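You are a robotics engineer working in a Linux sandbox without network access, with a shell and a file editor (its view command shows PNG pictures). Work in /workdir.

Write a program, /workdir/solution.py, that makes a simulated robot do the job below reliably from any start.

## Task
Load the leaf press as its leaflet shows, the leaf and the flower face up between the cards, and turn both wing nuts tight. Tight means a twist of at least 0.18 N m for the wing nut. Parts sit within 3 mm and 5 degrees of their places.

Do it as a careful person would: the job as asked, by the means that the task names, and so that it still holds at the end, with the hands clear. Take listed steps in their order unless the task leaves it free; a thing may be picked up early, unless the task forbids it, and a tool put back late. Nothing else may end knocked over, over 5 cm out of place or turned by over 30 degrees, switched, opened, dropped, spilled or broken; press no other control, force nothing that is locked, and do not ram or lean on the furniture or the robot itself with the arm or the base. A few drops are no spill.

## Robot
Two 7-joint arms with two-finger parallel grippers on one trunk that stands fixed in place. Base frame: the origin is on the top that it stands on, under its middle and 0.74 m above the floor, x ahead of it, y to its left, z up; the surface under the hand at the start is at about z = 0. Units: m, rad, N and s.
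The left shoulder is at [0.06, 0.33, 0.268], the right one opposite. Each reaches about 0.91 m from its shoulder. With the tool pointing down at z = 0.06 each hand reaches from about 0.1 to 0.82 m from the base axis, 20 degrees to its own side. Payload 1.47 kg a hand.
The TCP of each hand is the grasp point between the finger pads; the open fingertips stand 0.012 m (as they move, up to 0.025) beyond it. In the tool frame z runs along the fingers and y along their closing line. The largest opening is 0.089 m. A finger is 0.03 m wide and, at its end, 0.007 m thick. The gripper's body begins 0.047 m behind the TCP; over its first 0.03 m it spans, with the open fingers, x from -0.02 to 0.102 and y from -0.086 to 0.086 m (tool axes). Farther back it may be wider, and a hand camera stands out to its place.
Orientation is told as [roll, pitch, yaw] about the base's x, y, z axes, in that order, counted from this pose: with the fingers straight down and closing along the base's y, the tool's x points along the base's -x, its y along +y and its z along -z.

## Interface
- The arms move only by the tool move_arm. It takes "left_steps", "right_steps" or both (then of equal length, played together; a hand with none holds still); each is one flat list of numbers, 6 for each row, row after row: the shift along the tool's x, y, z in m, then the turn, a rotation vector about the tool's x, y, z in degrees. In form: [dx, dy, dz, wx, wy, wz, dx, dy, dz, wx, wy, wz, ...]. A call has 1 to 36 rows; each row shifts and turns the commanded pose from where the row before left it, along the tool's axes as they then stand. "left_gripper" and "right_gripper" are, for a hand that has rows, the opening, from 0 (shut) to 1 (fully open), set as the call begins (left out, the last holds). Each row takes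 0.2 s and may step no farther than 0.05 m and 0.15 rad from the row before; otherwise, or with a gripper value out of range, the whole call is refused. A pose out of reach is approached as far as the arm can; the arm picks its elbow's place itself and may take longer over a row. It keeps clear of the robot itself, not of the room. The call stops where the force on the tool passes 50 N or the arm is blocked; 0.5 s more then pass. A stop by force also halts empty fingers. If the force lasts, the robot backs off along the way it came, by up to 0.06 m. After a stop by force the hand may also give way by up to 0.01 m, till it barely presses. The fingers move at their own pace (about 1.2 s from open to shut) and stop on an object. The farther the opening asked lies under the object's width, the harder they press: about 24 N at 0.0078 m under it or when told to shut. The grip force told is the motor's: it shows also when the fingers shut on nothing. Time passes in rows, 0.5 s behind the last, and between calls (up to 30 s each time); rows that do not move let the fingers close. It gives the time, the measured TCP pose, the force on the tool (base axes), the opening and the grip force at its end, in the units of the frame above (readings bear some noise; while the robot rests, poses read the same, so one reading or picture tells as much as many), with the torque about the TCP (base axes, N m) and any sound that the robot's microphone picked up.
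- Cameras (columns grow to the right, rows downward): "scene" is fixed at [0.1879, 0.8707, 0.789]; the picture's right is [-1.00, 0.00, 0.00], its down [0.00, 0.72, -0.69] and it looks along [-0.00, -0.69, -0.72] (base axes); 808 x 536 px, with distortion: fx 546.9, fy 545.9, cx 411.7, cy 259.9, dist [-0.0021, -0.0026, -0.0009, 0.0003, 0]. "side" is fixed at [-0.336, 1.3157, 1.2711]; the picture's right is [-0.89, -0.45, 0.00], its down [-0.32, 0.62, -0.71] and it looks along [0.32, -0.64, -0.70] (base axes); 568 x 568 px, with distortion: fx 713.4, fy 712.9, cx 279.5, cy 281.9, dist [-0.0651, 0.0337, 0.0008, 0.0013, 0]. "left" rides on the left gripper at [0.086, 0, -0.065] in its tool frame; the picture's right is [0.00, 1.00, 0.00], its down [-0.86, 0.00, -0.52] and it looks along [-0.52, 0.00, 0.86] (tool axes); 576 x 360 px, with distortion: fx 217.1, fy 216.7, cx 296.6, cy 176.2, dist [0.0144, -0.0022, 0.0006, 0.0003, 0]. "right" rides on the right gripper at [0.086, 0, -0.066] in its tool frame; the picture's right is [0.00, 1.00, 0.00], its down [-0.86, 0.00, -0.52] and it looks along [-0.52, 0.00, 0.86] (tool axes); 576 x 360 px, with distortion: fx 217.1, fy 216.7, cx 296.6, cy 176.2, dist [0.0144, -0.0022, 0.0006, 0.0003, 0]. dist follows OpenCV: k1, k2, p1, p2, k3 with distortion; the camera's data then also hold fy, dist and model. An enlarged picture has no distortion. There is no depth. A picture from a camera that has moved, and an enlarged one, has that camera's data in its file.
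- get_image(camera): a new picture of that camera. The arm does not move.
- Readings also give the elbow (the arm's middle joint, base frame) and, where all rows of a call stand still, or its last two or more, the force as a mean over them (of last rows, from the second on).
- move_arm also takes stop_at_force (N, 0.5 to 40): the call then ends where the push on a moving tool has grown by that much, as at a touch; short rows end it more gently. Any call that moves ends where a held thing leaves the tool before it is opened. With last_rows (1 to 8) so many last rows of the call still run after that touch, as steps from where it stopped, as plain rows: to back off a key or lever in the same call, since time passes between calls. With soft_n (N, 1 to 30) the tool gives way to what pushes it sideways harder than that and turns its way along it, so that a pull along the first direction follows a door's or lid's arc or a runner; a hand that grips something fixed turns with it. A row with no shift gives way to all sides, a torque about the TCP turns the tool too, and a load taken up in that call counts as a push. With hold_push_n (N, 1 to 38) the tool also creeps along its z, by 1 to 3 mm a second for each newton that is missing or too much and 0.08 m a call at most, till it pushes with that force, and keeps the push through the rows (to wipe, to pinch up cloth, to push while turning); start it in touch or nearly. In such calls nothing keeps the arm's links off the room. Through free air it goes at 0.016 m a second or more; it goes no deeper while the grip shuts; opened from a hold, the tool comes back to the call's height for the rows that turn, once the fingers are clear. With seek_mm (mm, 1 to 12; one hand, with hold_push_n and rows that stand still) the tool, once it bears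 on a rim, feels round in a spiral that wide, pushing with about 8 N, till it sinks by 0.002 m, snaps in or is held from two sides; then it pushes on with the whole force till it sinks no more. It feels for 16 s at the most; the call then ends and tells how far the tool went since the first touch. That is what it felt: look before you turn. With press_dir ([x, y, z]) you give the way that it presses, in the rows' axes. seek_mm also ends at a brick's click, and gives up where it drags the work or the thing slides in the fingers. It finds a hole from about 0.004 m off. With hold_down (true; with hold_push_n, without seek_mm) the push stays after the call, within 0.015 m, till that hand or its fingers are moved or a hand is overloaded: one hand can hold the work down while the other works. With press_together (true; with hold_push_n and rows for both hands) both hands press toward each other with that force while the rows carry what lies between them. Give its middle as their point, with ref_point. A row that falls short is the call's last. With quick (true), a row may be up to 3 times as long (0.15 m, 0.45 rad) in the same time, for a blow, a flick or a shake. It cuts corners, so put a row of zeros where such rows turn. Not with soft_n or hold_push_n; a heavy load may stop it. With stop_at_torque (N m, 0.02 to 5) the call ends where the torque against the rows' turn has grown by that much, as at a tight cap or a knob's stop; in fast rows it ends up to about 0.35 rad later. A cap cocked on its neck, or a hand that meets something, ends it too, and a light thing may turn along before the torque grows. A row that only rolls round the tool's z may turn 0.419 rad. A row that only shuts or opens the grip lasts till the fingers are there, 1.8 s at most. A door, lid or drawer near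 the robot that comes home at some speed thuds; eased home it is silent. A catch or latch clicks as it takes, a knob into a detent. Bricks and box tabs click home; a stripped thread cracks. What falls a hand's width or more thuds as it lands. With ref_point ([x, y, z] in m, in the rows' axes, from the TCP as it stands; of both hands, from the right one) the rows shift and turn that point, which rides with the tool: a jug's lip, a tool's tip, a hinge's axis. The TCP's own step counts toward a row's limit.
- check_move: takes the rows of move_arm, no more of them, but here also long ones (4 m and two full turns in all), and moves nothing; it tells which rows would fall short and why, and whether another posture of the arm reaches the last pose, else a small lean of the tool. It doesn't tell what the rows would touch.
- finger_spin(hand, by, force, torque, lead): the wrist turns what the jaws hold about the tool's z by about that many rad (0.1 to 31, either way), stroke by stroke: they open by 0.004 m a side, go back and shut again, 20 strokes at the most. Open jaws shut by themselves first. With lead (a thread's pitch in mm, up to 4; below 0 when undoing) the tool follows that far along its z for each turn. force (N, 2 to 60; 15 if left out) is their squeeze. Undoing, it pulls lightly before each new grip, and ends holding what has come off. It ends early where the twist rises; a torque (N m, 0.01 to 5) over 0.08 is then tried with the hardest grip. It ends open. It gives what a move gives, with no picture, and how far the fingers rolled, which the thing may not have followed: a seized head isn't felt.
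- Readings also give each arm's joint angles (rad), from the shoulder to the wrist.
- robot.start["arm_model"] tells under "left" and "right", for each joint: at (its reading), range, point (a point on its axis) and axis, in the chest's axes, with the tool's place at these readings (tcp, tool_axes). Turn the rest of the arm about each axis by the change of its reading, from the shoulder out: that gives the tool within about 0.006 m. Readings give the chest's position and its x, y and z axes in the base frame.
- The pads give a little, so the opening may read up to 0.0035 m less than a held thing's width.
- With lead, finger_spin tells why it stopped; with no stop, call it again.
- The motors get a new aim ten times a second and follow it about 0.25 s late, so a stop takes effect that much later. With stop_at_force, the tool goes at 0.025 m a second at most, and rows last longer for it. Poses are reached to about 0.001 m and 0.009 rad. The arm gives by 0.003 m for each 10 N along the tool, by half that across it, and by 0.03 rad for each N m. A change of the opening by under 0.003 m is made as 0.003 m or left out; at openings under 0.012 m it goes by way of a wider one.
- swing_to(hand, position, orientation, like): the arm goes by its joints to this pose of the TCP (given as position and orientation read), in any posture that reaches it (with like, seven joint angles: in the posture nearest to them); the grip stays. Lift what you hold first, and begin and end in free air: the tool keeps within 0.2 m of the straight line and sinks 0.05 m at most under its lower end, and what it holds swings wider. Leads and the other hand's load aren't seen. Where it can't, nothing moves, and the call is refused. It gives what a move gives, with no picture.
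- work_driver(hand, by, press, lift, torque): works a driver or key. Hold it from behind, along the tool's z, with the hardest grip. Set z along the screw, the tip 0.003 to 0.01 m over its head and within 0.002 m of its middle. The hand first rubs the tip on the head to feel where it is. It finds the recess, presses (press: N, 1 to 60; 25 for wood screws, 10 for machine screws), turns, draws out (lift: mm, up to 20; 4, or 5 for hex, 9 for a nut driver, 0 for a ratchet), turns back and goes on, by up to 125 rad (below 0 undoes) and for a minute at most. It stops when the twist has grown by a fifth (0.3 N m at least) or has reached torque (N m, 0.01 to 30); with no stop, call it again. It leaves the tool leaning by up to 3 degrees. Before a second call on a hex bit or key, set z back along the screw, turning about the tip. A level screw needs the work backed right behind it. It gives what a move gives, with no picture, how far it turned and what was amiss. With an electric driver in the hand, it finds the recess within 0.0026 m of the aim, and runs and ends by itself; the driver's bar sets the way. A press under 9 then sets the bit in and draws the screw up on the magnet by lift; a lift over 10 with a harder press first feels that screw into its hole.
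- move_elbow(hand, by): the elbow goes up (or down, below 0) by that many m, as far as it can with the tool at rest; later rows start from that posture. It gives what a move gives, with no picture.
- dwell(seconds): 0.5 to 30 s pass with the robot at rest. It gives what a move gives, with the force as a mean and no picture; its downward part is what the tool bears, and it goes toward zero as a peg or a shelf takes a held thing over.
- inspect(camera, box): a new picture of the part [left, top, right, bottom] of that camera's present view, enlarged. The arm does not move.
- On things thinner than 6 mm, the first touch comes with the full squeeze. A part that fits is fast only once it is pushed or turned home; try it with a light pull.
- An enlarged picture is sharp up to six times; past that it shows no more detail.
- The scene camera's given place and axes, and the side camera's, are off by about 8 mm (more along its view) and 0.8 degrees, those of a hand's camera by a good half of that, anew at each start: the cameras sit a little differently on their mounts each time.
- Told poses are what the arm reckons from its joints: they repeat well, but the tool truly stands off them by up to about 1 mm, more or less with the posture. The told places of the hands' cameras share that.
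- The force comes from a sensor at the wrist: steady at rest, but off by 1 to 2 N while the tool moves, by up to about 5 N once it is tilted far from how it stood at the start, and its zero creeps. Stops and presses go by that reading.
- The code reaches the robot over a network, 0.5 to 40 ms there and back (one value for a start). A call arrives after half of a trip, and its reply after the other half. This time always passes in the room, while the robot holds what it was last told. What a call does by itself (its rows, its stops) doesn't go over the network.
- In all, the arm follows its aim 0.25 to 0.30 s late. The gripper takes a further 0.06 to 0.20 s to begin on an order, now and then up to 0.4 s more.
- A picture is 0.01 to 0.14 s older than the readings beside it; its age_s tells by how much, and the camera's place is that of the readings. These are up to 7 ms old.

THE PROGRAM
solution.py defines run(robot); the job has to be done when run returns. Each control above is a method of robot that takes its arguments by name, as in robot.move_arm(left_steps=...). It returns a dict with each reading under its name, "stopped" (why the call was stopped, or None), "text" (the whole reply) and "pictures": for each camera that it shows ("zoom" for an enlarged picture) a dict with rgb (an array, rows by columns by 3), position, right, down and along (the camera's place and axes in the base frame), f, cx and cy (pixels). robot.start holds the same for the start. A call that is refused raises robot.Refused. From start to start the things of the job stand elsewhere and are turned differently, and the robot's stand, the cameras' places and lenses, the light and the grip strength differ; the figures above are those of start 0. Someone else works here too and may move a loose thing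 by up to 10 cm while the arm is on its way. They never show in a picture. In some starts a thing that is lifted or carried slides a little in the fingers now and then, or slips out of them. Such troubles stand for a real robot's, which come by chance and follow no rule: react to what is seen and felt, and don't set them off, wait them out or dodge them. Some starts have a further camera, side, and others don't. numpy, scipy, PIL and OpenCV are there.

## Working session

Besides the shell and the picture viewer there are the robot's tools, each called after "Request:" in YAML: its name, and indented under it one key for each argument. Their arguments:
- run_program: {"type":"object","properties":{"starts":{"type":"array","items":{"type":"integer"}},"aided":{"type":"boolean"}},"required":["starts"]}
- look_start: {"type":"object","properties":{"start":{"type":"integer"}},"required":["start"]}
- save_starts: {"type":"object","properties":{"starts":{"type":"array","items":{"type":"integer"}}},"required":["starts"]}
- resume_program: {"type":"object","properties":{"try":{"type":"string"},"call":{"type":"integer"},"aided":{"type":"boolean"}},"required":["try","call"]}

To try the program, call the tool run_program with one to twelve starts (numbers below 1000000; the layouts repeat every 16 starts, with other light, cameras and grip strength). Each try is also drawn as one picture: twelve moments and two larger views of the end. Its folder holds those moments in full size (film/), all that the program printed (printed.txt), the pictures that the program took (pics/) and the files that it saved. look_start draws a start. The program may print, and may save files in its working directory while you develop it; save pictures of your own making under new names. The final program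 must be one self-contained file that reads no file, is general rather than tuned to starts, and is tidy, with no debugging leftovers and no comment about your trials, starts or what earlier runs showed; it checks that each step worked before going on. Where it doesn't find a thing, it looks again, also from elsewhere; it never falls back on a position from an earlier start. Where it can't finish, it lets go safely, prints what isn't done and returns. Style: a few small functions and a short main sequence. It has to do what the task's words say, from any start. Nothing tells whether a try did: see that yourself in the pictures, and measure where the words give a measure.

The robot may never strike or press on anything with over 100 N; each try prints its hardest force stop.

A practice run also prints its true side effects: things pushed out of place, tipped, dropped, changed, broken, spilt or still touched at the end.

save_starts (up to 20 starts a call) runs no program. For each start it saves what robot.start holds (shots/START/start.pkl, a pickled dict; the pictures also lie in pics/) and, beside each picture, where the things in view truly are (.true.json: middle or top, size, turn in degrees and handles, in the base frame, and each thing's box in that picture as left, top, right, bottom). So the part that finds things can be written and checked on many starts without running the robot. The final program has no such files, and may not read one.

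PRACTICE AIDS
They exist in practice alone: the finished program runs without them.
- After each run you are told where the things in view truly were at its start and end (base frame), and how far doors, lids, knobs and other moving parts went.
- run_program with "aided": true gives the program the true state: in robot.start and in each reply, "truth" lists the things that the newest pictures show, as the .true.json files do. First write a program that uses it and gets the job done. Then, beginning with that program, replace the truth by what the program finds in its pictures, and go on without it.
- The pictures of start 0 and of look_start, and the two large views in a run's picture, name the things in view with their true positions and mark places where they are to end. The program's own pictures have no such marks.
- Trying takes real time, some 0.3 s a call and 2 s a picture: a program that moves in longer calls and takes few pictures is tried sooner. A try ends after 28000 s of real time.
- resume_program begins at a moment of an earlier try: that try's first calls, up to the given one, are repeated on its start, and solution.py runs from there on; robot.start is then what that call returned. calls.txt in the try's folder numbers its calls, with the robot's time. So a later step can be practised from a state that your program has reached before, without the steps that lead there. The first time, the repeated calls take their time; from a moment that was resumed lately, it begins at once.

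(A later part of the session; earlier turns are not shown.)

Request:
run_program:
  starts: [130,132,133,138,139,140,141,142]

```text
start 130: the program ran to its end; ended at 1940 s after 1324 calls; force stops 0; side effects: none; picture: runs/059_start130/film.png
truly, at the start (base frame, m): press base middle [0.259, -0.194, 0.027], turned 16.0 degrees; corrugated card middle [0.263, 0.103, 0.016], turned -7.0 degrees; leaf blotter middle [0.364, -0.44, 0.016], turned -9.0 degrees; corrugated card middle [0.273, 0.189, 0.016], turned -7.0 degrees; flower blotter middle [0.253, 0.018, 0.016], turned -7.0 degrees; corrugated card middle [0.378, -0.355, 0.016], turned -9.0 degrees; top board middle [0.368, 0.348, 0.006], turned -42.0 degrees; wing nut middle [0.338, -0.079, 0.007], turned 11.0 degrees; wing nut middle [0.397, -0.14, 0.007], turned -88.0 degrees; leaf press leaflet middle [0.565, -0.06, 0.133], turned -93.0 degrees; short slatted rest middle [0.371, -0.397, 0.007], turned -99.0 degrees; root brew flagon middle [0.377, -0.575, 0.068], turned -90.0 degrees; long slatted rest middle [0.268, 0.146, 0.007], turned -97.0 degrees; airlock bell middle [0.252, -0.525, 0.016], turned -90.0 degrees; yellow bung middle [0.262, -0.595, 0.014], turned -90.0 degrees; yellow airlock cap middle [0.417, -0.66, 0.006], turned -90.0 degrees
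truly, at the end (base frame, m): press base middle [0.234, -0.164, 0.027], turned -11.0 degrees; corrugated card middle [0.234, -0.164, 0.032], turned -11.0 degrees; leaf blotter middle [0.234, -0.164, 0.021], turned -11.0 degrees; corrugated card middle [0.234, -0.165, 0.025], turned -11.0 degrees; flower blotter middle [0.234, -0.164, 0.028], turned -11.0 degrees; corrugated card middle [0.234, -0.164, 0.018], turned -10.0 degrees; top board middle [0.233, -0.165, 0.04], turned -11.0 degrees; wing nut middle [0.318, -0.181, 0.055], turned 147.0 degrees; wing nut middle [0.149, -0.148, 0.055], turned 108.0 degrees; red airlock middle [0.417, -0.752, 0.051], turned -90.0 degrees; root brew flagon middle [0.377, -0.575, 0.068], turned -90.0 degrees; yellow bung middle [0.262, -0.595, 0.014], turned -90.0 degrees; airlock block middle [0.417, -0.79, 0.017], turned -90.0 degrees; yellow airlock cap middle [0.417, -0.66, 0.006], turned -90.0 degrees; airlock bell middle [0.252, -0.525, 0.016], turned -90.0 degrees; airlock leaflet middle [0.621, -0.79, 0.133], turned -90.0 degrees
layer 2 (leaf): the right arm stopped short (the held thing left the tool); looking again
layer 2 (leaf): the right arm stopped short (the held thing left the tool); looking again
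layer 2 (leaf): the right arm stopped short (the held thing left the tool); looking again
wing nut 2: the fingers did not close on the part; looking again

start 132: the program ran to its end; ended at 1500 s after 1007 calls; force stops 0; side effects: none; picture: runs/059_start132/film.png
truly, at the start (base frame, m): press base middle [0.23, 0.155, 0.027], turned 164.0 degrees; corrugated card middle [0.263, 0.472, 0.016], turned -9.0 degrees; leaf blotter middle [0.235, -0.153, 0.016], turned 5.0 degrees; corrugated card middle [0.277, 0.557, 0.016], turned -9.0 degrees; flower blotter middle [0.249, 0.387, 0.016], turned -9.0 degrees; corrugated card middle [0.227, -0.068, 0.016], turned 5.0 degrees; top board middle [0.392, 0.6, 0.016], turned 136.0 degrees; wing nut middle [0.333, 0.25, 0.007], turned -177.0 degrees; wing nut middle [0.43, 0.137, 0.007], turned -92.0 degrees; leaf press leaflet middle [0.614, 0.232, 0.133], turned -94.0 degrees; safe roof middle [0.172, 0.945, 0.017], turned -90.0 degrees; mesh screen middle [0.357, 0.861, 0.06], turned 0.0 degrees; short slatted rest middle [0.231, -0.11, 0.007], turned -85.0 degrees; mesh screen middle [0.357, 0.897, 0.06], turned 0.0 degrees; long slatted rest middle [0.27, 0.514, 0.007], turned -99.0 degrees; mesh screen middle [0.357, 0.933, 0.06], turned 0.0 degrees
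truly, at the end (base frame, m): press base middle [0.231, 0.136, 0.027], turned 177.0 degrees; corrugated card middle [0.232, 0.135, 0.032], turned -3.0 degrees; leaf blotter middle [0.231, 0.135, 0.021], turned -3.0 degrees; corrugated card middle [0.232, 0.136, 0.025], turned -4.0 degrees; flower blotter middle [0.231, 0.135, 0.028], turned -3.0 degrees; corrugated card middle [0.232, 0.135, 0.018], turned -3.0 degrees; top board middle [0.232, 0.136, 0.04], turned 177.0 degrees; wing nut middle [0.317, 0.131, 0.055], turned 106.0 degrees; wing nut middle [0.145, 0.14, 0.055], turned 148.0 degrees; flower brew flagon middle [0.377, -0.705, 0.068], turned -90.0 degrees; mesh screen middle [0.357, 0.861, 0.06], turned 0.0 degrees; mesh screen middle [0.357, 0.897, 0.06], turned 0.0 degrees; mesh screen middle [0.357, 0.933, 0.06], turned 0.0 degrees; mesh screen middle [0.357, 0.969, 0.06], turned 0.0 degrees; screen stand middle [0.357, 0.915, 0.018], turned -90.0 degrees; long slatted rest middle [0.27, 0.514, 0.007], turned -99.0 degrees

start 133: the program ran to its end; ended at 1790 s after 1158 calls; force stops 0; side effects: none; picture: runs/059_start133/film.png
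truly, at the start (base frame, m): press base middle [0.192, -0.167, 0.027], turned 159.0 degrees; corrugated card middle [0.271, 0.104, 0.016], turned 2.0 degrees; leaf blotter middle [0.316, -0.414, 0.016], turned -16.0 degrees; corrugated card middle [0.267, 0.19, 0.016], turned 2.0 degrees; flower blotter middle [0.274, 0.018, 0.016], turned 2.0 degrees; corrugated card middle [0.339, -0.331, 0.016], turned -16.0 degrees; top board middle [0.302, 0.329, 0.016], turned -97.0 degrees; wing nut middle [0.352, -0.222, 0.007], turned 107.0 degrees; wing nut middle [0.412, -0.133, 0.007], turned 12.0 degrees; root brew flagon middle [0.377, -0.575, 0.068], turned -90.0 degrees; short slatted rest middle [0.328, -0.373, 0.007], turned -106.0 degrees; airlock bell middle [0.252, -0.525, 0.016], turned -90.0 degrees; leaf press leaflet middle [0.598, -0.205, 0.133], turned -88.0 degrees; yellow airlock cap middle [0.417, -0.66, 0.006], turned -90.0 degrees; long slatted rest middle [0.269, 0.147, 0.007], turned -88.0 degrees; yellow bung middle [0.262, -0.595, 0.014], turned -90.0 degrees
truly, at the end (base frame, m): press base middle [0.183, -0.176, 0.027], turned 154.0 degrees; corrugated card middle [0.183, -0.175, 0.025], turned -26.0 degrees; leaf blotter middle [0.184, -0.175, 0.021], turned -26.0 degrees; corrugated card middle [0.184, -0.175, 0.032], turned -26.0 degrees; flower blotter middle [0.184, -0.175, 0.028], turned -26.0 degrees; corrugated card middle [0.184, -0.175, 0.018], turned -26.0 degrees; top board middle [0.183, -0.175, 0.04], turned -26.0 degrees; wing nut middle [0.261, -0.213, 0.055], turned 57.0 degrees; wing nut middle [0.106, -0.138, 0.055], turned 107.0 degrees; mesh screen middle [0.357, 0.669, 0.06], turned 0.0 degrees; mesh screen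 middle [0.357, 0.633, 0.06], turned 0.0 degrees; mesh screen middle [0.357, 0.597, 0.06], turned 0.0 degrees; red airlock middle [0.417, -0.752, 0.051], turned -90.0 degrees; mesh screen middle [0.357, 0.561, 0.06], turned 0.0 degrees; root brew flagon middle [0.377, -0.575, 0.068], turned -90.0 degrees; yellow bung middle [0.262, -0.595, 0.014], turned -90.0 degrees
layer 6 (board): the fingers did not close on the part; looking again
wing nut 1: the left arm stopped short (out of reach); looking again

start 138: the program ran to its end; ended at 1988 s after 1263 calls; force stops 0; side effects: none; picture: runs/059_start138/film.png
truly, at the start (base frame, m): press base middle [0.166, -0.183, 0.027], turned 11.0 degrees; corrugated card middle [0.218, 0.062, 0.016], turned 6.0 degrees; leaf blotter middle [0.276, -0.481, 0.016], turned -11.0 degrees; corrugated card middle [0.209, 0.147, 0.016], turned 6.0 degrees; flower blotter middle [0.227, -0.024, 0.016], turned 6.0 degrees; corrugated card middle [0.292, -0.397, 0.016], turned -11.0 degrees; top board middle [0.364, 0.31, 0.006], turned -77.0 degrees; wing nut middle [0.318, -0.158, 0.007], turned -178.0 degrees; wing nut middle [0.315, -0.243, 0.007], turned -150.0 degrees; leaf press leaflet middle [0.531, -0.091, 0.133], turned -87.0 degrees; root brew flagon middle [0.327, -0.625, 0.068], turned -90.0 degrees; short slatted rest middle [0.284, -0.439, 0.007], turned -101.0 degrees; airlock bell middle [0.202, -0.575, 0.016], turned -90.0 degrees; long slatted rest middle [0.213, 0.105, 0.007], turned -84.0 degrees; yellow bung middle [0.212, -0.645, 0.014], turned -90.0 degrees; yellow airlock cap middle [0.367, -0.71, 0.006], turned -90.0 degrees
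truly, at the end (base frame, m): press base middle [0.153, -0.14, 0.027], turned -11.0 degrees; corrugated card middle [0.153, -0.14, 0.032], turned -11.0 degrees; leaf blotter middle [0.154, -0.14, 0.021], turned -11.0 degrees; corrugated card middle [0.154, -0.14, 0.025], turned -11.0 degrees; flower blotter middle [0.154, -0.14, 0.028], turned -11.0 degrees; corrugated card middle [0.154, -0.139, 0.018], turned -11.0 degrees; top board middle [0.154, -0.14, 0.04], turned -11.0 degrees; wing nut middle [0.237, -0.157, 0.055], turned -36.0 degrees; wing nut middle [0.069, -0.123, 0.055], turned -59.0 degrees; mesh screen middle [0.307, 0.619, 0.06], turned 0.0 degrees; red airlock middle [0.367, -0.802, 0.051], turned -90.0 degrees; root brew flagon middle [0.327, -0.625, 0.068], turned -90.0 degrees; mesh screen middle [0.307, 0.583, 0.06], turned 0.0 degrees; mesh screen middle [0.307, 0.547, 0.06], turned 0.0 degrees; yellow bung middle [0.212, -0.645, 0.014], turned -90.0 degrees; yellow airlock cap middle [0.367, -0.71, 0.006], turned -90.0 degrees
layer 3 (card): the right arm stopped short (the held thing left the tool); looking again
layer 3 (card): the right arm stopped short (the held thing left the tool); looking again
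wing nut 2: no wing nut was seen; looking again

start 139: the program ran to its end; ended at 1574 s after 991 calls; force stops 0; side effects: none; picture: runs/059_start139/film.png
truly, at the start (base frame, m): press base middle [0.196, -0.077, 0.027], turned 111.0 degrees; corrugated card middle [0.224, 0.185, 0.016], turned -9.0 degrees; leaf blotter middle [0.25, -0.355, 0.016], turned 6.0 degrees; corrugated card middle [0.238, 0.27, 0.016], turned -9.0 degrees; flower blotter middle [0.21, 0.1, 0.016], turned -9.0 degrees; corrugated card middle [0.241, -0.27, 0.016], turned 6.0 degrees; top board middle [0.234, 0.372, 0.02], turned 175.0 degrees; wing nut middle [0.334, -0.087, 0.007], turned -50.0 degrees; wing nut middle [0.319, -0.144, 0.007], turned 7.0 degrees; leaf press leaflet middle [0.556, -0.135, 0.133], turned -85.0 degrees; short slatted rest middle [0.245, -0.312, 0.007], turned -84.0 degrees; long slatted rest middle [0.231, 0.227, 0.007], turned -99.0 degrees; root brew flagon middle [0.327, -0.525, 0.068], turned -90.0 degrees; airlock bell middle [0.202, -0.475, 0.016], turned -90.0 degrees
truly, at the end (base frame, m): press base middle [0.192, -0.078, 0.027], turned 105.0 degrees; corrugated card middle [0.192, -0.078, 0.018], turned -75.0 degrees; leaf blotter middle [0.193, -0.078, 0.021], turned -75.0 degrees; corrugated card middle [0.192, -0.079, 0.025], turned -75.0 degrees; flower blotter middle [0.192, -0.078, 0.028], turned -75.0 degrees; corrugated card middle [0.192, -0.078, 0.032], turned -75.0 degrees; top board middle [0.193, -0.077, 0.04], turned 105.0 degrees; wing nut middle [0.214, -0.161, 0.055], turned -11.0 degrees; wing nut middle [0.17, 0.006, 0.055], turned -59.0 degrees; red airlock middle [0.367,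 -0.702, 0.051], turned -90.0 degrees; mesh screen middle [0.307, 0.611, 0.06], turned 0.0 degrees; screen stand middle [0.307, 0.665, 0.018], turned -90.0 degrees; airlock block middle [0.367, -0.74, 0.017], turned -90.0 degrees; root brew flagon middle [0.327, -0.525, 0.068], turned -90.0 degrees; yellow airlock cap middle [0.367, -0.61, 0.006], turned -90.0 degrees; flower brew flagon middle [0.327, -0.955, 0.068], turned -90.0 degrees

start 140: the program ran to its end; ended at 1645 s after 1144 calls; force stops 0; side effects: none; picture: runs/059_start140/film.png
truly, at the start (base frame, m): press base middle [0.095, -0.178, 0.027], turned 148.0 degrees; corrugated card middle [0.3, 0.05, 0.016], turned -2.0 degrees; leaf blotter middle [0.229, -0.472, 0.016], turned -14.0 degrees; corrugated card middle [0.303, 0.136, 0.016], turned -2.0 degrees; flower blotter middle [0.296, -0.036, 0.016], turned -2.0 degrees; corrugated card middle [0.251, -0.388, 0.016], turned -14.0 degrees; top board middle [0.197, 0.27, 0.006], turned 60.0 degrees; wing nut middle [0.374, -0.173, 0.007], turned 145.0 degrees; wing nut middle [0.354, -0.297, 0.007], turned -96.0 degrees; leaf press leaflet middle [0.546, -0.193, 0.133], turned -85.0 degrees; root brew flagon middle [0.327, -0.625, 0.068], turned -90.0 degrees; long slatted rest middle [0.302, 0.093, 0.007], turned -92.0 degrees; short slatted rest middle [0.24, -0.43, 0.007], turned -104.0 degrees; airlock bell middle [0.202, -0.575, 0.016], turned -90.0 degrees; yellow airlock cap middle [0.367, -0.71, 0.006], turned -90.0 degrees; yellow bung middle [0.212, -0.645, 0.014], turned -90.0 degrees
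truly, at the end (base frame, m): press base middle [0.185, -0.131, 0.027], turned 143.0 degrees; corrugated card middle [0.185, -0.131, 0.032], turned -37.0 degrees; leaf blotter middle [0.186, -0.131, 0.021], turned -37.0 degrees; corrugated card middle [0.186, -0.131, 0.018], turned -37.0 degrees; flower blotter middle [0.186, -0.131, 0.028], turned -37.0 degrees; corrugated card middle [0.186, -0.13, 0.025], turned -37.0 degrees; top board middle [0.186, -0.131, 0.04], turned -37.0 degrees; wing nut middle [0.254, -0.183, 0.055], turned -31.0 degrees; wing nut middle [0.117, -0.079, 0.055], turned -60.0 degrees; red airlock middle [0.367, -0.802, 0.051], turned -90.0 degrees; root brew flagon middle [0.327, -0.625, 0.068], turned -90.0 degrees; yellow bung middle [0.212, -0.645, 0.014], turned -90.0 degrees; yellow airlock cap middle [0.367, -0.71, 0.006], turned -90.0 degrees; mesh screen middle [0.307, 0.511, 0.06], turned 0.0 degrees; airlock block middle [0.367, -0.84, 0.017], turned -90.0 degrees; screen stand middle [0.307, 0.565, 0.018], turned -90.0 degrees

start 141: the program ran to its end; ended at 1645 s after 1068 calls; force stops 0; side effects: none; picture: runs/059_start141/film.png
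truly, at the start (base frame, m): press base middle [0.191, -0.161, 0.027], turned -179.0 degrees; corrugated card middle [0.207, 0.047, 0.016], turned -18.0 degrees; leaf blotter middle [0.275, -0.369, 0.016], turned -2.0 degrees; corrugated card middle [0.234, 0.128, 0.016], turned -18.0 degrees; flower blotter middle [0.179, -0.035, 0.016], turned -18.0 degrees; corrugated card middle [0.279, -0.283, 0.016], turned -2.0 degrees; top board middle [0.335, 0.348, 0.006], turned 169.0 degrees; wing nut middle [0.403, -0.029, 0.007], turned -169.0 degrees; wing nut middle [0.333, -0.17, 0.007], turned -40.0 degrees; leaf press leaflet middle [0.578, -0.136, 0.133], turned -85.0 degrees; short slatted rest middle [0.277, -0.326, 0.007], turned -92.0 degrees; root brew flagon middle [0.377, -0.575, 0.068], turned -90.0 degrees; airlock bell middle [0.252, -0.525, 0.016], turned -90.0 degrees; long slatted rest middle [0.22, 0.088, 0.007], turned -108.0 degrees; yellow bung middle [0.262, -0.595, 0.014], turned -90.0 degrees; yellow airlock cap middle [0.417, -0.66, 0.006], turned -90.0 degrees
truly, at the end (base frame, m): press base middle [0.174, -0.152, 0.027], turned 161.0 degrees; corrugated card middle [0.175, -0.152, 0.032], turned -19.0 degrees; leaf blotter middle [0.176, -0.152, 0.021], turned -20.0 degrees; corrugated card middle [0.175, -0.152, 0.025], turned -19.0 degrees; flower blotter middle [0.175, -0.151, 0.028], turned -19.0 degrees; corrugated card middle [0.176, -0.151, 0.018], turned -19.0 degrees; top board middle [0.175, -0.152, 0.04], turned 161.0 degrees; wing nut middle [0.093, -0.123, 0.055], turned -60.0 degrees; wing nut middle [0.256, -0.18, 0.055], turned -35.0 degrees; mesh screen middle [0.357, 0.669, 0.06], turned 0.0 degrees; mesh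 screen middle [0.357, 0.633, 0.06], turned 0.0 degrees; red airlock middle [0.417, -0.752, 0.051], turned -90.0 degrees; mesh screen middle [0.357, 0.597, 0.06], turned 0.0 degrees; mesh screen middle [0.357, 0.561, 0.06], turned 0.0 degrees; root brew flagon middle [0.377, -0.575, 0.068], turned -90.0 degrees; yellow bung middle [0.262, -0.595, 0.014], turned -90.0 degrees
wing nut 1: the left arm stopped short (out of reach); looking again
wing nut 2: the left arm stopped short (out of reach); looking again

start 142: the program ran to its end; ended at 1734 s after 1103 calls; force stops 0; side effects: none; picture: runs/059_start142/film.png
truly, at the start (base frame, m): press base middle [0.272, 0.047, 0.027], turned -92.0 degrees; corrugated card middle [0.339, 0.314, 0.016], turned 0.0 degrees; leaf blotter middle [0.221, -0.212, 0.016], turned -11.0 degrees; corrugated card middle [0.34, 0.4, 0.016], turned 0.0 degrees; flower blotter middle [0.339, 0.228, 0.016], turned 0.0 degrees; corrugated card middle [0.237, -0.127, 0.016], turned -11.0 degrees; top board middle [0.403, 0.533, 0.019], turned -125.0 degrees; wing nut middle [0.355, 0.117, 0.007], turned -133.0 degrees; wing nut middle [0.383, 0.0, 0.007], turned 137.0 degrees; long slatted rest middle [0.339, 0.357, 0.007], turned -90.0 degrees; leaf press leaflet middle [0.587, 0.146, 0.133], turned -80.0 degrees; short slatted rest middle [0.229, -0.17, 0.007], turned -101.0 degrees; root brew flagon middle [0.377, -0.375, 0.068], turned -90.0 degrees; airlock bell middle [0.252, -0.325, 0.016], turned -90.0 degrees; mesh screen middle [0.357, 0.761, 0.06], turned 0.0 degrees; yellow bung middle [0.262, -0.395, 0.014], turned -90.0 degrees
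truly, at the end (base frame, m): press base middle [0.263, 0.048, 0.027], turned -99.0 degrees; corrugated card middle [0.263, 0.049, 0.025], turned -98.0 degrees; leaf blotter middle [0.263, 0.048, 0.021], turned 81.0 degrees; corrugated card middle [0.263, 0.048, 0.032], turned -99.0 degrees; flower blotter middle [0.263, 0.048, 0.028], turned 81.0 degrees; corrugated card middle [0.264, 0.049, 0.018], turned 81.0 degrees; top board middle [0.263, 0.048, 0.04], turned 81.0 degrees; wing nut middle [0.276, 0.133, 0.055], turned 100.0 degrees; wing nut middle [0.25, -0.037, 0.055], turned 148.0 degrees; mesh screen middle [0.357, 0.761, 0.06], turned 0.0 degrees; mesh screen middle [0.357, 0.797, 0.06], turned 0.0 degrees; mesh screen middle [0.357, 0.833, 0.06], turned 0.0 degrees; flower brew flagon middle [0.377, -0.805, 0.068], turned -90.0 degrees; mesh screen middle [0.357, 0.869, 0.06], turned 0.0 degrees; screen stand middle [0.357, 0.815, 0.018], turned -90.0 degrees; red airlock middle [0.417, -0.552, 0.051], turned -90.0 degrees
layer 2 (leaf): the fingers did not close on the part; looking again
wing nut 1: the fingers did not close on the part; looking again
```

```bash
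cd /workdir && for s in 130 133 138 142 141; do echo "=== $s"; grep -B7 -A9 -E '^MISHAP.*(did not close|no wing|out of reach)' runs/059_start$s/log.txt | grep -vE '^(pic|stud|hole|  step)' | sed -E 's/ +/ /g; s/([0-9]\.[0-9]{4})[0-9]+/\1/g; s/stopped in row ([0-9]+) \([a-z]+ hand\): the force on the tool changed.*/TOUCH row \1/' | cut -c1-220; done
```

```text
=== 130
nut 0.8695 [ 0.4055 -0.1406 0.007 ] -90.51 [-1. 0.0089 0. ]
choose take nut 2 left 0.0177 [ 0.3831 -0.1404 0.026 3.1326 -0. -0. ] 4
action move_nut 0.033 0.004
nut 0.8996 [ 0.4062 -0.1404 0.007 ] -88.51 [-0.9997 -0.026 0. ]
 * 1403 left [ 0.3839 -0.1417 0.0239 -3.1166 0.002 0.002 ] [-0.6 0.2 1.4] elb 0.476 TOUCH row 27
took 0.0272 0.033 0.9 0.0021 0.0042 [-0.6 1.6 3.4]
MISHAP wing nut 2 the fingers did not close on the part
survey nut 0.00(402,-205,0) base 0.00(235,-162,-9)
choose look at a stud right 0.0065 [ 0.102 -0.1973 0.114 0.7854 -0. -0. ] 1
 * 1476 right [ 0.1017 -0.1969 0.1496 0.7836 -0.003 -0.012 ] [0.6 0.5 -0.8] elb 0.303 []
=== 133
 * 508.7 left [ 0.2886 0.3324 0.0711 -1.6949 0.2479 -0.0384] [0 -0.3 0] elb 0.1952 []
 * 509.8 left [ 0.2884 0.3324 0.0711 -1.6949 0.2479 -0.0384] [-0.1 -0.3 0.2] elb 0.1952 []
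 * 515.8 left [ 0.2897 0.3324 0.0666 -1.6949 0.2479 -0.0384] [-0.4 0.1 0] elb 0.2139 []
 * 516.9 left [ 0.2887 0.3324 0.0711 -1.695 0.2479 -0.0374] [0 -0.3 0.4] elb 0.222 []
 * 518.1 left [ 0.2887 0.3324 0.0711 -1.695 0.2479 -0.0374] [0 -0.2 0.2] elb 0.222 []
 * 518.8 left [ 0.2887 0.3324 0.0711 -1.695 0.2479 -0.0374] [-0.3 -0.2 0.3] elb 0.222 []
took 0.0499 0.056 0 0 0.0046 [-0.3 -0.2 0.3]
MISHAP layer 6 (board) the fingers did not close on the part
 * 519.8 left [ 0.2887 0.3324 0.0711 -1.695 0.2479 -0.0374] [-0.1 -0.2 0] elb 0.222 []
 * 521.3 left [ 0.2885 0.3326 0.1505 -1.6949 0.2479 -0.0384] [-0.3 0.1 0.1] elb 0.2599 []
 * 522.4 left [ 0.2895 0.3326 0.1506 -1.695 0.2479 -0.0374] [-0.2 -0.3 0.1] elb 0.2609 []
--
choose take nut 1 left 0.0145 [ 0.3649 -0.2179 0.026 0.2927 -0. 0. ] 9
action move_nut 0.033 0.004
nut 0.8895 [ 0.343 -0.2242 0.007 ] 106.5 [0.9588 0.284 0. ]
 * 815.8 left [ 0.3648 -0.2187 0.0246 0.2936 0. 0. ] [-0.4 0 2] elb 0.4399 TOUCH row 27
took 0.032 0.033 18.4 0.0028 0.0042 [-0.4 0 3]
 * 836.7 left [ 0.1979 -0.1575 0.1508 -2.0947 -0.001 -0.216 ] [0.3 0 0.7] elb 0.5491 [left hand out of reach, approached as far as the arm can: row 9 (row 9: the arm would meet the other arm; short by 0.0 m and 0.087 rad
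MISHAP wing nut 1 the left arm stopped short (out of reach)
survey nut 0.00(411,-133,0) nut 0.00(192,-163,0) base 0.00(192,-164,-21)
choose look at a stud right 0.0052 [ 0.2247 -0.2438 0.114 0.7854 -0. -0. ] 1
=== 138
choose look at a nut left 0.0058 [ 0.315 -0.1763 0.1 -1.5708 -0. 0. ] 1
nut 0
choose look beside the press left 0.0009 [ 0.2174 -0.0521 0.155 -0.7854 -0. 0. ] 1
choose look beside the press left 0.0037 [ 0.0538 -0.1041 0.155 -1.5708 -0. 0. ] 1
MISHAP wing nut 2 no wing nut was seen
survey nut 0.00(319,-303,0) base 0.00(160,-135,-6)
choose look at a stud right 0.0058 [ 0.0745 -0.1943 0.114 1.5708 -0. 0. ] 1
 * 1594 right [ 0.0751 -0.194 0.1482 1.5656 -0.007 0.004 ] [-0.5 -0.4 -0.3] elb 0.308 []
=== 142
press 0.9911 [0.2719 0.047 ] 87.98 -0.1317
lying leaf 1 [ 0.221 -0.2117 0.0172] -10.77 [-0.062 0.1618] 
took 0.05 0.056 0 0 0.0046 [0.4 -0.3 0.2]
MISHAP layer 2 (leaf) the fingers did not close on the part
survey leaf 0.95(222,-212,-12) card 0.93(340,400,0) card 0.92(340,312,0) flower 0.95(340,227,0) board 0.94(400,535,53) nut 0.00(354,116,0) nut 0.00(382,0,0) base 0.00(267,46,87)
choose take layer 2 right 0.0107 [ 0.2225 -0.2126 0.032 2.9322 -0. 0. ] 4
action load_slab
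--
choose take nut 1 right 0.0159 [ 0.287 0.0461 0.071 0.0382 -0. -0. ] 4
action move_nut 0.033 0.004
nut 0.8967 [0.2648 0.0453 0.052 ] 92.63 [0.9989 0.0459 0. ]
 * 783.5 right [ 0.2874 0.0465 0.0696 0.0486 -0. -0.003 ] [0.1 0.1 0.4] elb 0.5481 TOUCH row 27
 * 785.4 right [0.2869 0.0461 0.071 0.0466 0. 0. ] [-1 -0.5 1.4] elb 0.549 stopped in row 1 (right hand): the held thing left the tool; the commanded pose is now the measured one []
took 0.0268 0.033 0 0.0028 0.0042 [-0.4 -0.4 -0.1]
MISHAP wing nut 1 the fingers did not close on the part
survey nut 0.00(213,-20,0) nut 0.00(382,0,0) nut 0.00(264,45,92) base 0.00(272,47,89)
choose look at a stud right 0.0033 [ 0.2244 0.085 0.114 0.7854 -0. -0. ] 1
=== 141
choose take nut 1 left 0.0157 [ 0.3253 -0.1799 0.026 -2.2575 -0. 0. ] 4
action move_nut 0.033 0.004
nut 0.8712 [ 0.34 -0.1632 0.007 ] -39.41 [-0.6349 -0.7726 0. ]
 * 588.2 left [ 0.3264 -0.1807 0.0235 -2.2566 0.002 0. ] [-0.1 0.4 0.5] elb 0.4741 TOUCH row 27
took 0.0328 0.033 17.8 0.0017 0.0042 [-0.1 0.8 2.3]
 * 606.7 left [ 0.1737 -0.1428 0.1503 -2.0949 -0.004 -0.138 ] [-0.2 0.1 -0.4] elb 0.5549 [left hand out of reach, approached as far as the arm can: row 10 (row 10: the arm would meet the other arm; short by 0.0 m and 0.1
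MISHAP wing nut 1 the left arm stopped short (out of reach)
survey nut 0.00(402,-30,0) nut 0.00(169,-146,0) base 0.00(167,-152,-12)
choose look at a stud right 0.0050 [ 0.2035 -0.2182 0.114 0.7854 -0. -0. ] 1
--
choose take nut 2 left 0.0151 [ 0.4007 -0.0151 0.026 1.7729 -0. -0. ] 8
action move_nut 0.033 0.004
nut 0.8904 [ 0.4039 -0.0377 0.007 ] -169 [-0.1907 0.9816 0. ]
 * 1148 left [ 0.3995 -0.0159 0.0237 1.7626 0.005 -0. ] [-0.2 -0.5 0.3] elb 0.5169 TOUCH row 27
took 0.0328 0.033 17.6 0.0019 0.0042 [1.6 0 2]
 * 1173 left [ 0.18 -0.1415 0.1507 -2.0965 0.002 -0.099 ] [0.2 0.1 -0.5] elb 0.5539 [left hand out of reach, approached as far as the arm can: row 10 (row 10: the arm would meet the other arm; short by 0.0 m and 0.105 ra
MISHAP wing nut 2 the left arm stopped short (out of reach)
survey nut 0.00(175,-145,0) base 0.00(175,-150,-15)
choose look at a stud left 0.0058 [ 0.0438 -0.0805 0.114 -0.7854 -0. 0. ] 1
```

```bash
cd /workdir/dev && ls && wc -l src/*.py && cat final.py
```

```text
a.png
b.png
case.txt
dat.py
dl.sh
e1.py
e10.py
e2.py
e3.py
e4.py
e5.py
e6.py
e7.py
e8.py
e9.py
ed.py
final.py
ids.txt
ih.txt
lay.py
layouts.png
leaf_tr.pkl
leaflets.pkl
lg.sh
lib0.py
lib1.py
lint.py
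m0.png
m1.png
m2.png
m3.png
mk.sh
mont.py
mounts.pkl
nl.sh
off.py
pr.sh
rows.pkl
src
src_030
src_037
src_040
src_042
src_044
src_045
src_056
src_059
t1.py
t10.py
t11.py
t12.py
t13.py
t14.py
t15.py
t16.py
t17.py
t18.py
t2.py
t20.py
t21.py
t22.py
t23.py
t24.py
t25.py
t26.py
t27.py
t28.py
t29.py
t3.py
t30.py
t31.py
t32.py
t4.py
t40.py
t41.py
t42.py
t43.py
t44.py
t45.out
t45.pkl
t45.py
t5.py
t6.py
t7.py
t8.py
t9.py
vis.py
  141 src/a_base.py
  367 src/b_vision.py
  177 src/c_arm.py
  614 src/d_job.py
  276 src/e_nuts.py
   29 src/f_main.py
   47 src/m_drop.py
   19 src/m_nuts.py
   26 src/m_probe.py
   24 src/m_t.py
   45 src/m_tip.py
   35 src/z_debug.py
 1800 total
"""Build the tidy solution from the parts, without the practice logging."""
import re, ast
parts=[open(f'/workdir/dev/src/{n}.py').read().strip('\n') for n in ('a_base','b_vision','c_arm','d_job','e_nuts','f_main')]
s='\n\n\n'.join(parts)+'\n'
def sub(old,new):
    global s
    assert s.count(old)==1,(old,s.count(old)); s=s.replace(old,new)
s=re.sub(r'(?m)^\s*(log|note|checkpoint)\(.*\)\n','',s)
sub('; thing.score = _','')
sub('''        reply = self.robot.inspect(camera=self.side, box=[int(value) for value in box])
        return keep(View(reply["pictures"]["zoom"], self), reply)''','''        reply = self.robot.inspect(camera=self.side, box=[int(value) for value in box])
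        return View(reply["pictures"]["zoom"], self)''')
sub('''; log("MISHAP",what,mishap)''','')
sub('''    _, found = best(fits)
    return found''','''    return best(fits)[1]''')
for w in ('log(','note(','keep(','checkpoint','TRUTH','VERSUS','truth','pickle','open('): assert not re.search(r'(?<![\w.])'+re.escape(w),s),w
ast.parse(s); open('/workdir/solution.py','w').write(s)
```

```bash
cd /workdir/dev && cat src/e_nuts.py
```

```text
# ---------------------------------------------------------------- the wing nuts

def overlook(point, azimuth):
    """Where the hand stands for its camera to look almost straight down on a point."""
    return hand(point[0], point[1], max(point[2] + 0.06, 0.1), azimuth) @ flat(-0.068, 0, 0)


def look_down(bench, point, purpose, azimuths=np.arange(8) * PI / 4):
    """Bring a hand's camera over the point."""
    goals = [overlook(point, azimuth) for azimuth in azimuths]
    arm, goal = bench.choose([(bench.crowding(goal, 0.04), [goal], goal) for goal in goals], purpose)
    arm.travel(goal)
    return arm


def sight_nut(bench, arm, nut):
    """Measure a nut's pose from where the hand stands. If it is not there, strike it off the list and say so."""
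    place = nut_middle(nut.pose)
    supports = [(REST_TOP, rail, 0.005) for rail in bench.rails] + [(bench.stack_top, bench.press, 0.015)]
    levels = {0} | {level for level, thing, margin in supports if covers(thing, flat(*place), margin)}
    pose = fit_nut(arm.look(flat(*place), (0.08, 0.08)), place, levels)
    if pose is None:
        bench.things = [thing for thing in bench.things if thing is not nut]
        return False
    nut.pose = pose
    return True


def search_by_press(bench):
    """Look straight down at the press's sides and ends, where it may hide a nut from the survey."""
    corners = apply(bench.press.pose, [(0.1, 0.05, 0.08), (-0.1, -0.05, 0.08)])
    views = [look_down(bench, corner, "look beside the press").look() for corner in corners]
    nuts = find_nuts(views, bench.press, bench.stack_top)
    bench.things += [nut for nut in nuts if apart(nut.pose, bench.press.pose) < 0.16]


def drop_doubles(bench, arm, nut):
    """Look at the nuts that are listed close to this one, and strike off those that are gone or are the same."""
    for other in bench.loose("nut"):
        if other is not nut and apart(other.pose, nut.pose) < 0.06:
            if sight_nut(bench, arm, other) and norm(nut_middle(other.pose)[:2] - nut_middle(nut.pose)[:2]) < 0.012:
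                bench.things.remove(other)


def nearest_nut(bench):
    """The loose nut that is nearest to the press, measured from close by."""
    for searching in (False, True):
        if searching:
            search_by_press(bench)
        for nut in sorted(bench.loose("nut"), key=lambda nut: apart(nut.pose, bench.press.pose)):
            arm = look_down(bench, nut_middle(nut.pose), "look at a nut")
            if sight_nut(bench, arm, nut) and nut in bench.loose("nut"):
                drop_doubles(bench, arm, nut)
                return nut
    raise Mishap("no wing nut was seen")


def is_upright(pose):
    return pose[2, 2] > 0.5


def wing_grasp(azimuth):
    """The hand's pose, in an upright nut's frame, with its fingers on the faces of the wings."""
    return hand(0, 0, HUB_HEIGHT + 0.0015 + fingertip(0.014), azimuth)


def tip_grasp(pose):
    """The hand's pose, in a lying nut's frame, with its camera on the wings' side and the far corners of
    its fingers on their tips."""
    wings = np.arctan2(pose[1, 2], pose[0, 2])
    return inv(pose) @ flat(*nut_middle(pose), wings) @ hand(0.0155, 0, fingertip(NUT_SPAN) - 0.0055)


def approach(bench, nut, grasp, opening):
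    """(cost, poses) for taking a nut like this; the cost is endless if the fingers find no room."""
    goal = nut.pose @ grasp
    blocked = bench.clash(apply(goal, hand_points(opening)), nut) > 0.0005
    cost = np.inf if blocked else bench.crowding(goal, opening, nut)
    return cost, [goal, overlook(nut_middle(nut.pose), split(goal)[3])]


def take_nut(bench, arm, nut, grasp, width, **manner):
    """Look at the nut once more with the hand turned as it will take it, and take it."""
    before = nut.pose
    arm.travel(overlook(nut_middle(before), split(before @ grasp)[3]))
    if not sight_nut(bench, arm, nut) or before[:3, 2] @ nut.pose[:3, 2] < 0.9:
        raise Mishap("the nut does not lie as it did")
    nut.pose = facing(nut.pose, before[:3, 0])
    take(arm, nut.pose @ grasp, width, 0.003, **manner)
    arm.rise(0.03)


def on_board(bench, pose, clearance=-0.001):
    """A nut's pose, shifted to the middle of the top board, with this clearance beneath it."""
    low = apply(pose, np.vstack(nut_pieces()))[:, 2].min()
    return flat(*(bench.press.pose[:3, 3] - nut_middle(pose))[:2], bench.stack_top - low + clearance) @ pose


def move_nut(bench, arm, nut, grasp, width, slack, place):
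    take_nut(bench, arm, nut, grasp, width, margin=0.011, probe=0.003, slack=slack, graze=True)
    put_down(arm, place @ grasp)
    nut.pose = place


def tippings(bench, nut):
    """(cost, poses, plan) for taking a lying nut by its wing tips and tipping it on the top board:
    onto its hub, or only as far as level if it leans on its wings."""
    grasp, droops = tip_grasp(nut.pose), nut.pose[2, 2] < -0.25
    cost, poses = approach(bench, nut, grasp, NUT_SPAN + 0.011)
    for azimuth in np.arange(12) * PI / 6:
        if droops:
            place = on_board(bench, hand(0, 0, 0, azimuth, NUT_DROOP) @ inv(grasp))
            later = place @ tip_grasp(place)
        else:
            place = on_board(bench, hand(0, 0, 0, azimuth, 1.1) @ inv(grasp), 0.0015)
            later = flat(0, 0, 0.04) @ place @ grasp
        yield (cost + bench.crowding(place @ grasp, NUT_SPAN, nut), poses + [place @ grasp, later],
               (move_nut, grasp, NUT_SPAN, 0.004, place))


def shiftings(bench, nut):
    """(cost, poses, plan) for taking a nut wherever the fingers find room, and laying it as it lies on the
    top board, turned so that it can be taken well."""
    points = apply(nut.pose, np.vstack(nut_pieces()))
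    azimuths = np.r_[yaw_of(nut.pose) + np.arange(4) * PI / 2, yaw_of(bench.press.pose) + np.arange(12) * PI / 6]
    places = [on_board(bench, flat(0, 0, 0, turn) @ nut.pose) for turn in np.arange(8) * PI / 4]
    for azimuth, aside in product(azimuths, (0, 0.006, -0.006, 0.011, -0.011)):
        frame = flat(*nut_middle(nut.pose)[:2], points[:, 2].min(), azimuth)
        across = apply(inv(frame), points)[:, 1]
        width = np.ptp(across)
        grasp = inv(nut.pose) @ frame @ hand(aside, across.min() + width / 2, 0.0015 + fingertip(width))
        cost, poses = approach(bench, nut, grasp, width + 0.011)
        cost += 0.04 + abs(aside) + 0.01 * abs(np.sin(2 * (azimuth - yaw_of(nut.pose))))
        for place in places:
            next_grasp = wing_grasp(0) if is_upright(place) else tip_grasp(place)
            yield (cost + 0.01 * (1 - place[0, 2]), poses + [place @ grasp, place @ next_grasp],
                   (move_nut, grasp, width, 0.012, place))


def strokes(bench, end):
    """(cost, poses, azimuth) for the half turns that a hand may make over a stud, each beginning at its azimuth."""
    seat = flat(*bench.stud(end)[:2], bench.stack_top)
    for azimuth in np.arange(16) * PI / 8:
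        poses = [seat @ wing_grasp(azimuth - turn) for turn in np.linspace(0, PI, 7)]
        yield sum(bench.crowding(pose, 0.044, bench.press) for pose in poses), poses, azimuth


def startings(bench, nut, end):
    """(cost, poses, plan) for taking an upright nut to the stud at this end of the press."""
    for turn, (stroke_cost, stroke, azimuth) in product((0, PI), strokes(bench, end)):
        cost, poses = approach(bench, nut, wing_grasp(turn), 0.01)
        yield (cost + stroke_cost, poses + [overlook(bench.stud(end), azimuth - PI / 2), *stroke],
               (fit_on, wing_grasp(turn), end, azimuth))


def fit_on(bench, arm, nut, grasp, end, azimuth):
    """Take an upright nut, set it on the tip of a stud and screw it down."""
    take_nut(bench, arm, nut, grasp, WING_THICKNESS, margin=0.007)
    held = inv(arm.taken_from) @ nut.pose
    log('held',held[:3,3]*1e3)
    carry(arm, overlook(bench.stud(end), azimuth - PI / 2))
    sight_stud(bench, arm, end, 0.024)
    above = hand(*bench.stud(end), azimuth) @ flat(-held[0, 3], 0, -held[2, 3] - 0.004)
    arm.go(flat(0, 0, 0.01) @ above)
    arm.settle(above)
    weight = arm.read("contact_force")[2]
    arm.feel((0, 0, -0.009), 3, 0.001)
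    for _ in range(2):
        arm.follow([arm.yielding()] * 5, hold_push_n=9)
    sunk = above[2, 3] - arm.pose()[2, 3] - 0.004
    log('sunk',sunk,arm.read('contact_force'),TRUTH(arm))
    if not 0.0017 < sunk < 0.0055 and not catches(arm, weight):
        raise Mishap("the nut does not sit on the stud")
    arm.taken_from = None
    bench.things.remove(nut)
    screw_down(bench, arm, end, azimuth, [])


def catches(arm, weight):
    """Whether the held nut, given a quarter turn, holds on to the stud under a light pull."""
    quarter_turn = [arm.aim @ flat(0, 0, 0, angle) for angle in np.linspace(0, PI / 2, 12)]
    arm.follow(quarter_turn, hold_push_n=9, stop_at_torque=0.09)
    arm.ease()
    arm.rise(0.004)
    caught = arm.read("contact_force")[2] < weight - 1.2
    log('catch',weight,arm.read('contact_force'))
    arm.rise(-0.004 if caught else 0.01)
    return caught


def sits_on(bench, end):
    """Find the stud at this end of the press anew. Gives the pose of the nut that sits on it, if there is one."""
    nut = Thing("nut", flat(*bench.stud(end)[:2], bench.stack_top))
    arm = look_down(bench, bench.stud(end), "look at a stud")
    if not sight_nut(bench, arm, nut):
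        sight_stud(bench, arm, end, 0.04)
        return None
    with suppress(Mishap):
        sight_stud(bench, arm, end, 0.04)
    return nut.pose if apart(nut.pose, flat(*bench.stud(end))) < 0.009 and is_upright(nut.pose) else None


def screw_on(bench, end, pose):
    """Take hold of a nut that already sits on its stud, and screw it down."""
    bench.place_stud(end, pose[:3, 3])
    arm, azimuth = bench.choose(strokes(bench, end), "take a nut on its stud")
    goal = flat(*bench.stud(end)[:2], bench.stack_top) @ wing_grasp(azimuth - (azimuth - yaw_of(pose)) % PI)
    arm.travel(lookout(goal))
    take(arm, goal, WING_THICKNESS, 0.009, 0.007)
    arm.taken_from = None
    screw_down(bench, arm, end, azimuth, [0.0])


def half_turn(arm, azimuth, twists):
    """Turn the held nut until the hand stands half a turn from the azimuth; True as soon as the nut is tight.
    Once it bites, the steps get short, their twists are listed, and a firmer push keeps the loose press still."""
    def remaining():
        return wrap(split(arm.pose())[3] - azimuth + PI / 2) + PI / 2

    while remaining() > 0.03:
        if twists and arm.read("contact_force")[2] < 20:
            for push in (17, 25, 25):
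                arm.follow([arm.yielding()] * 4, hold_push_n=push)
        step = min(remaining(), 0.08 if twists else 0.4)
        arm.follow([arm.yielding() @ flat(0, 0, 0, step * share) for share in (1 / 3, 2 / 3, 1, 1, 1)],
                   hold_push_n=25 if twists else 13)
        twist = arm.read("moment")[2] - arm.idle_moment
        if twists or twist > 0.08:
            twists.append(twist)
            log('  step',remaining(),twist,arm.read('contact_force'),TRUTH(arm))
        if len(twists) > 2 and np.mean(twists[-3:]) > (TIGHT_TWIST if len(twists) < 16 else LEAST_TWIST):
            return True
        if len(twists) > 3 and max(twists[-4:]) < 0.06:
            twists.clear()
        if len(twists) > 22:
            raise Mishap("the nut does not get tight")
    return False


def screw_down(bench, arm, end, azimuth, twists):
    """Turn the held nut down in half turns from the azimuth until it is tight on the top board."""
    for _ in range(MOST_STROKES):
        before = arm.pose()[:2, 3]
        tight = half_turn(arm, azimuth, twists)
        log('stroke',split(arm.pose())[:4],arm.read('contact_force'),arm.read('moment')[2],arm.idle_moment,TRUTH(arm))
        if not arm.holds():
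            raise Mishap("the fingers lost the nut")
        arm.ease()
        after = arm.pose()[:3, 3]
        bench.place_stud(end, after)
        if tight:
            release(arm)
            if after[2] - wing_grasp(0)[2, 3] > bench.stack_top + 0.0025:
                raise Mishap("the nut jams above the board")
            bench.tight.append(end)
            return
        start = hand(*(before + after[:2]) / 2, after[2], azimuth)
        arm.grip(0.044)
        arm.follow([start @ flat(0, 0, 0, angle) for angle in np.linspace(PI, 0, 9)])
        arm.settle(start)
        arm.grip(0)
    raise Mishap("the nut does not run down the thread")


def add_nut(bench, end):
    """Work toward a nut sitting tight on the stud at this end of the press."""
    pose = sits_on(bench, end)
    if pose is not None:
        screw_on(bench, end, pose)
        return True
    nut = nearest_nut(bench)
    options = [*shiftings(bench, nut), *(startings(bench, nut, end) if is_upright(nut.pose) else tippings(bench, nut))]
    arm, (action, *details) = bench.choose(options, f"take nut {len(bench.tight) + 1}")
    log('action',action.__name__,*details[1:-1])
    action(bench, arm, nut, *details)
    return end in bench.tight
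```

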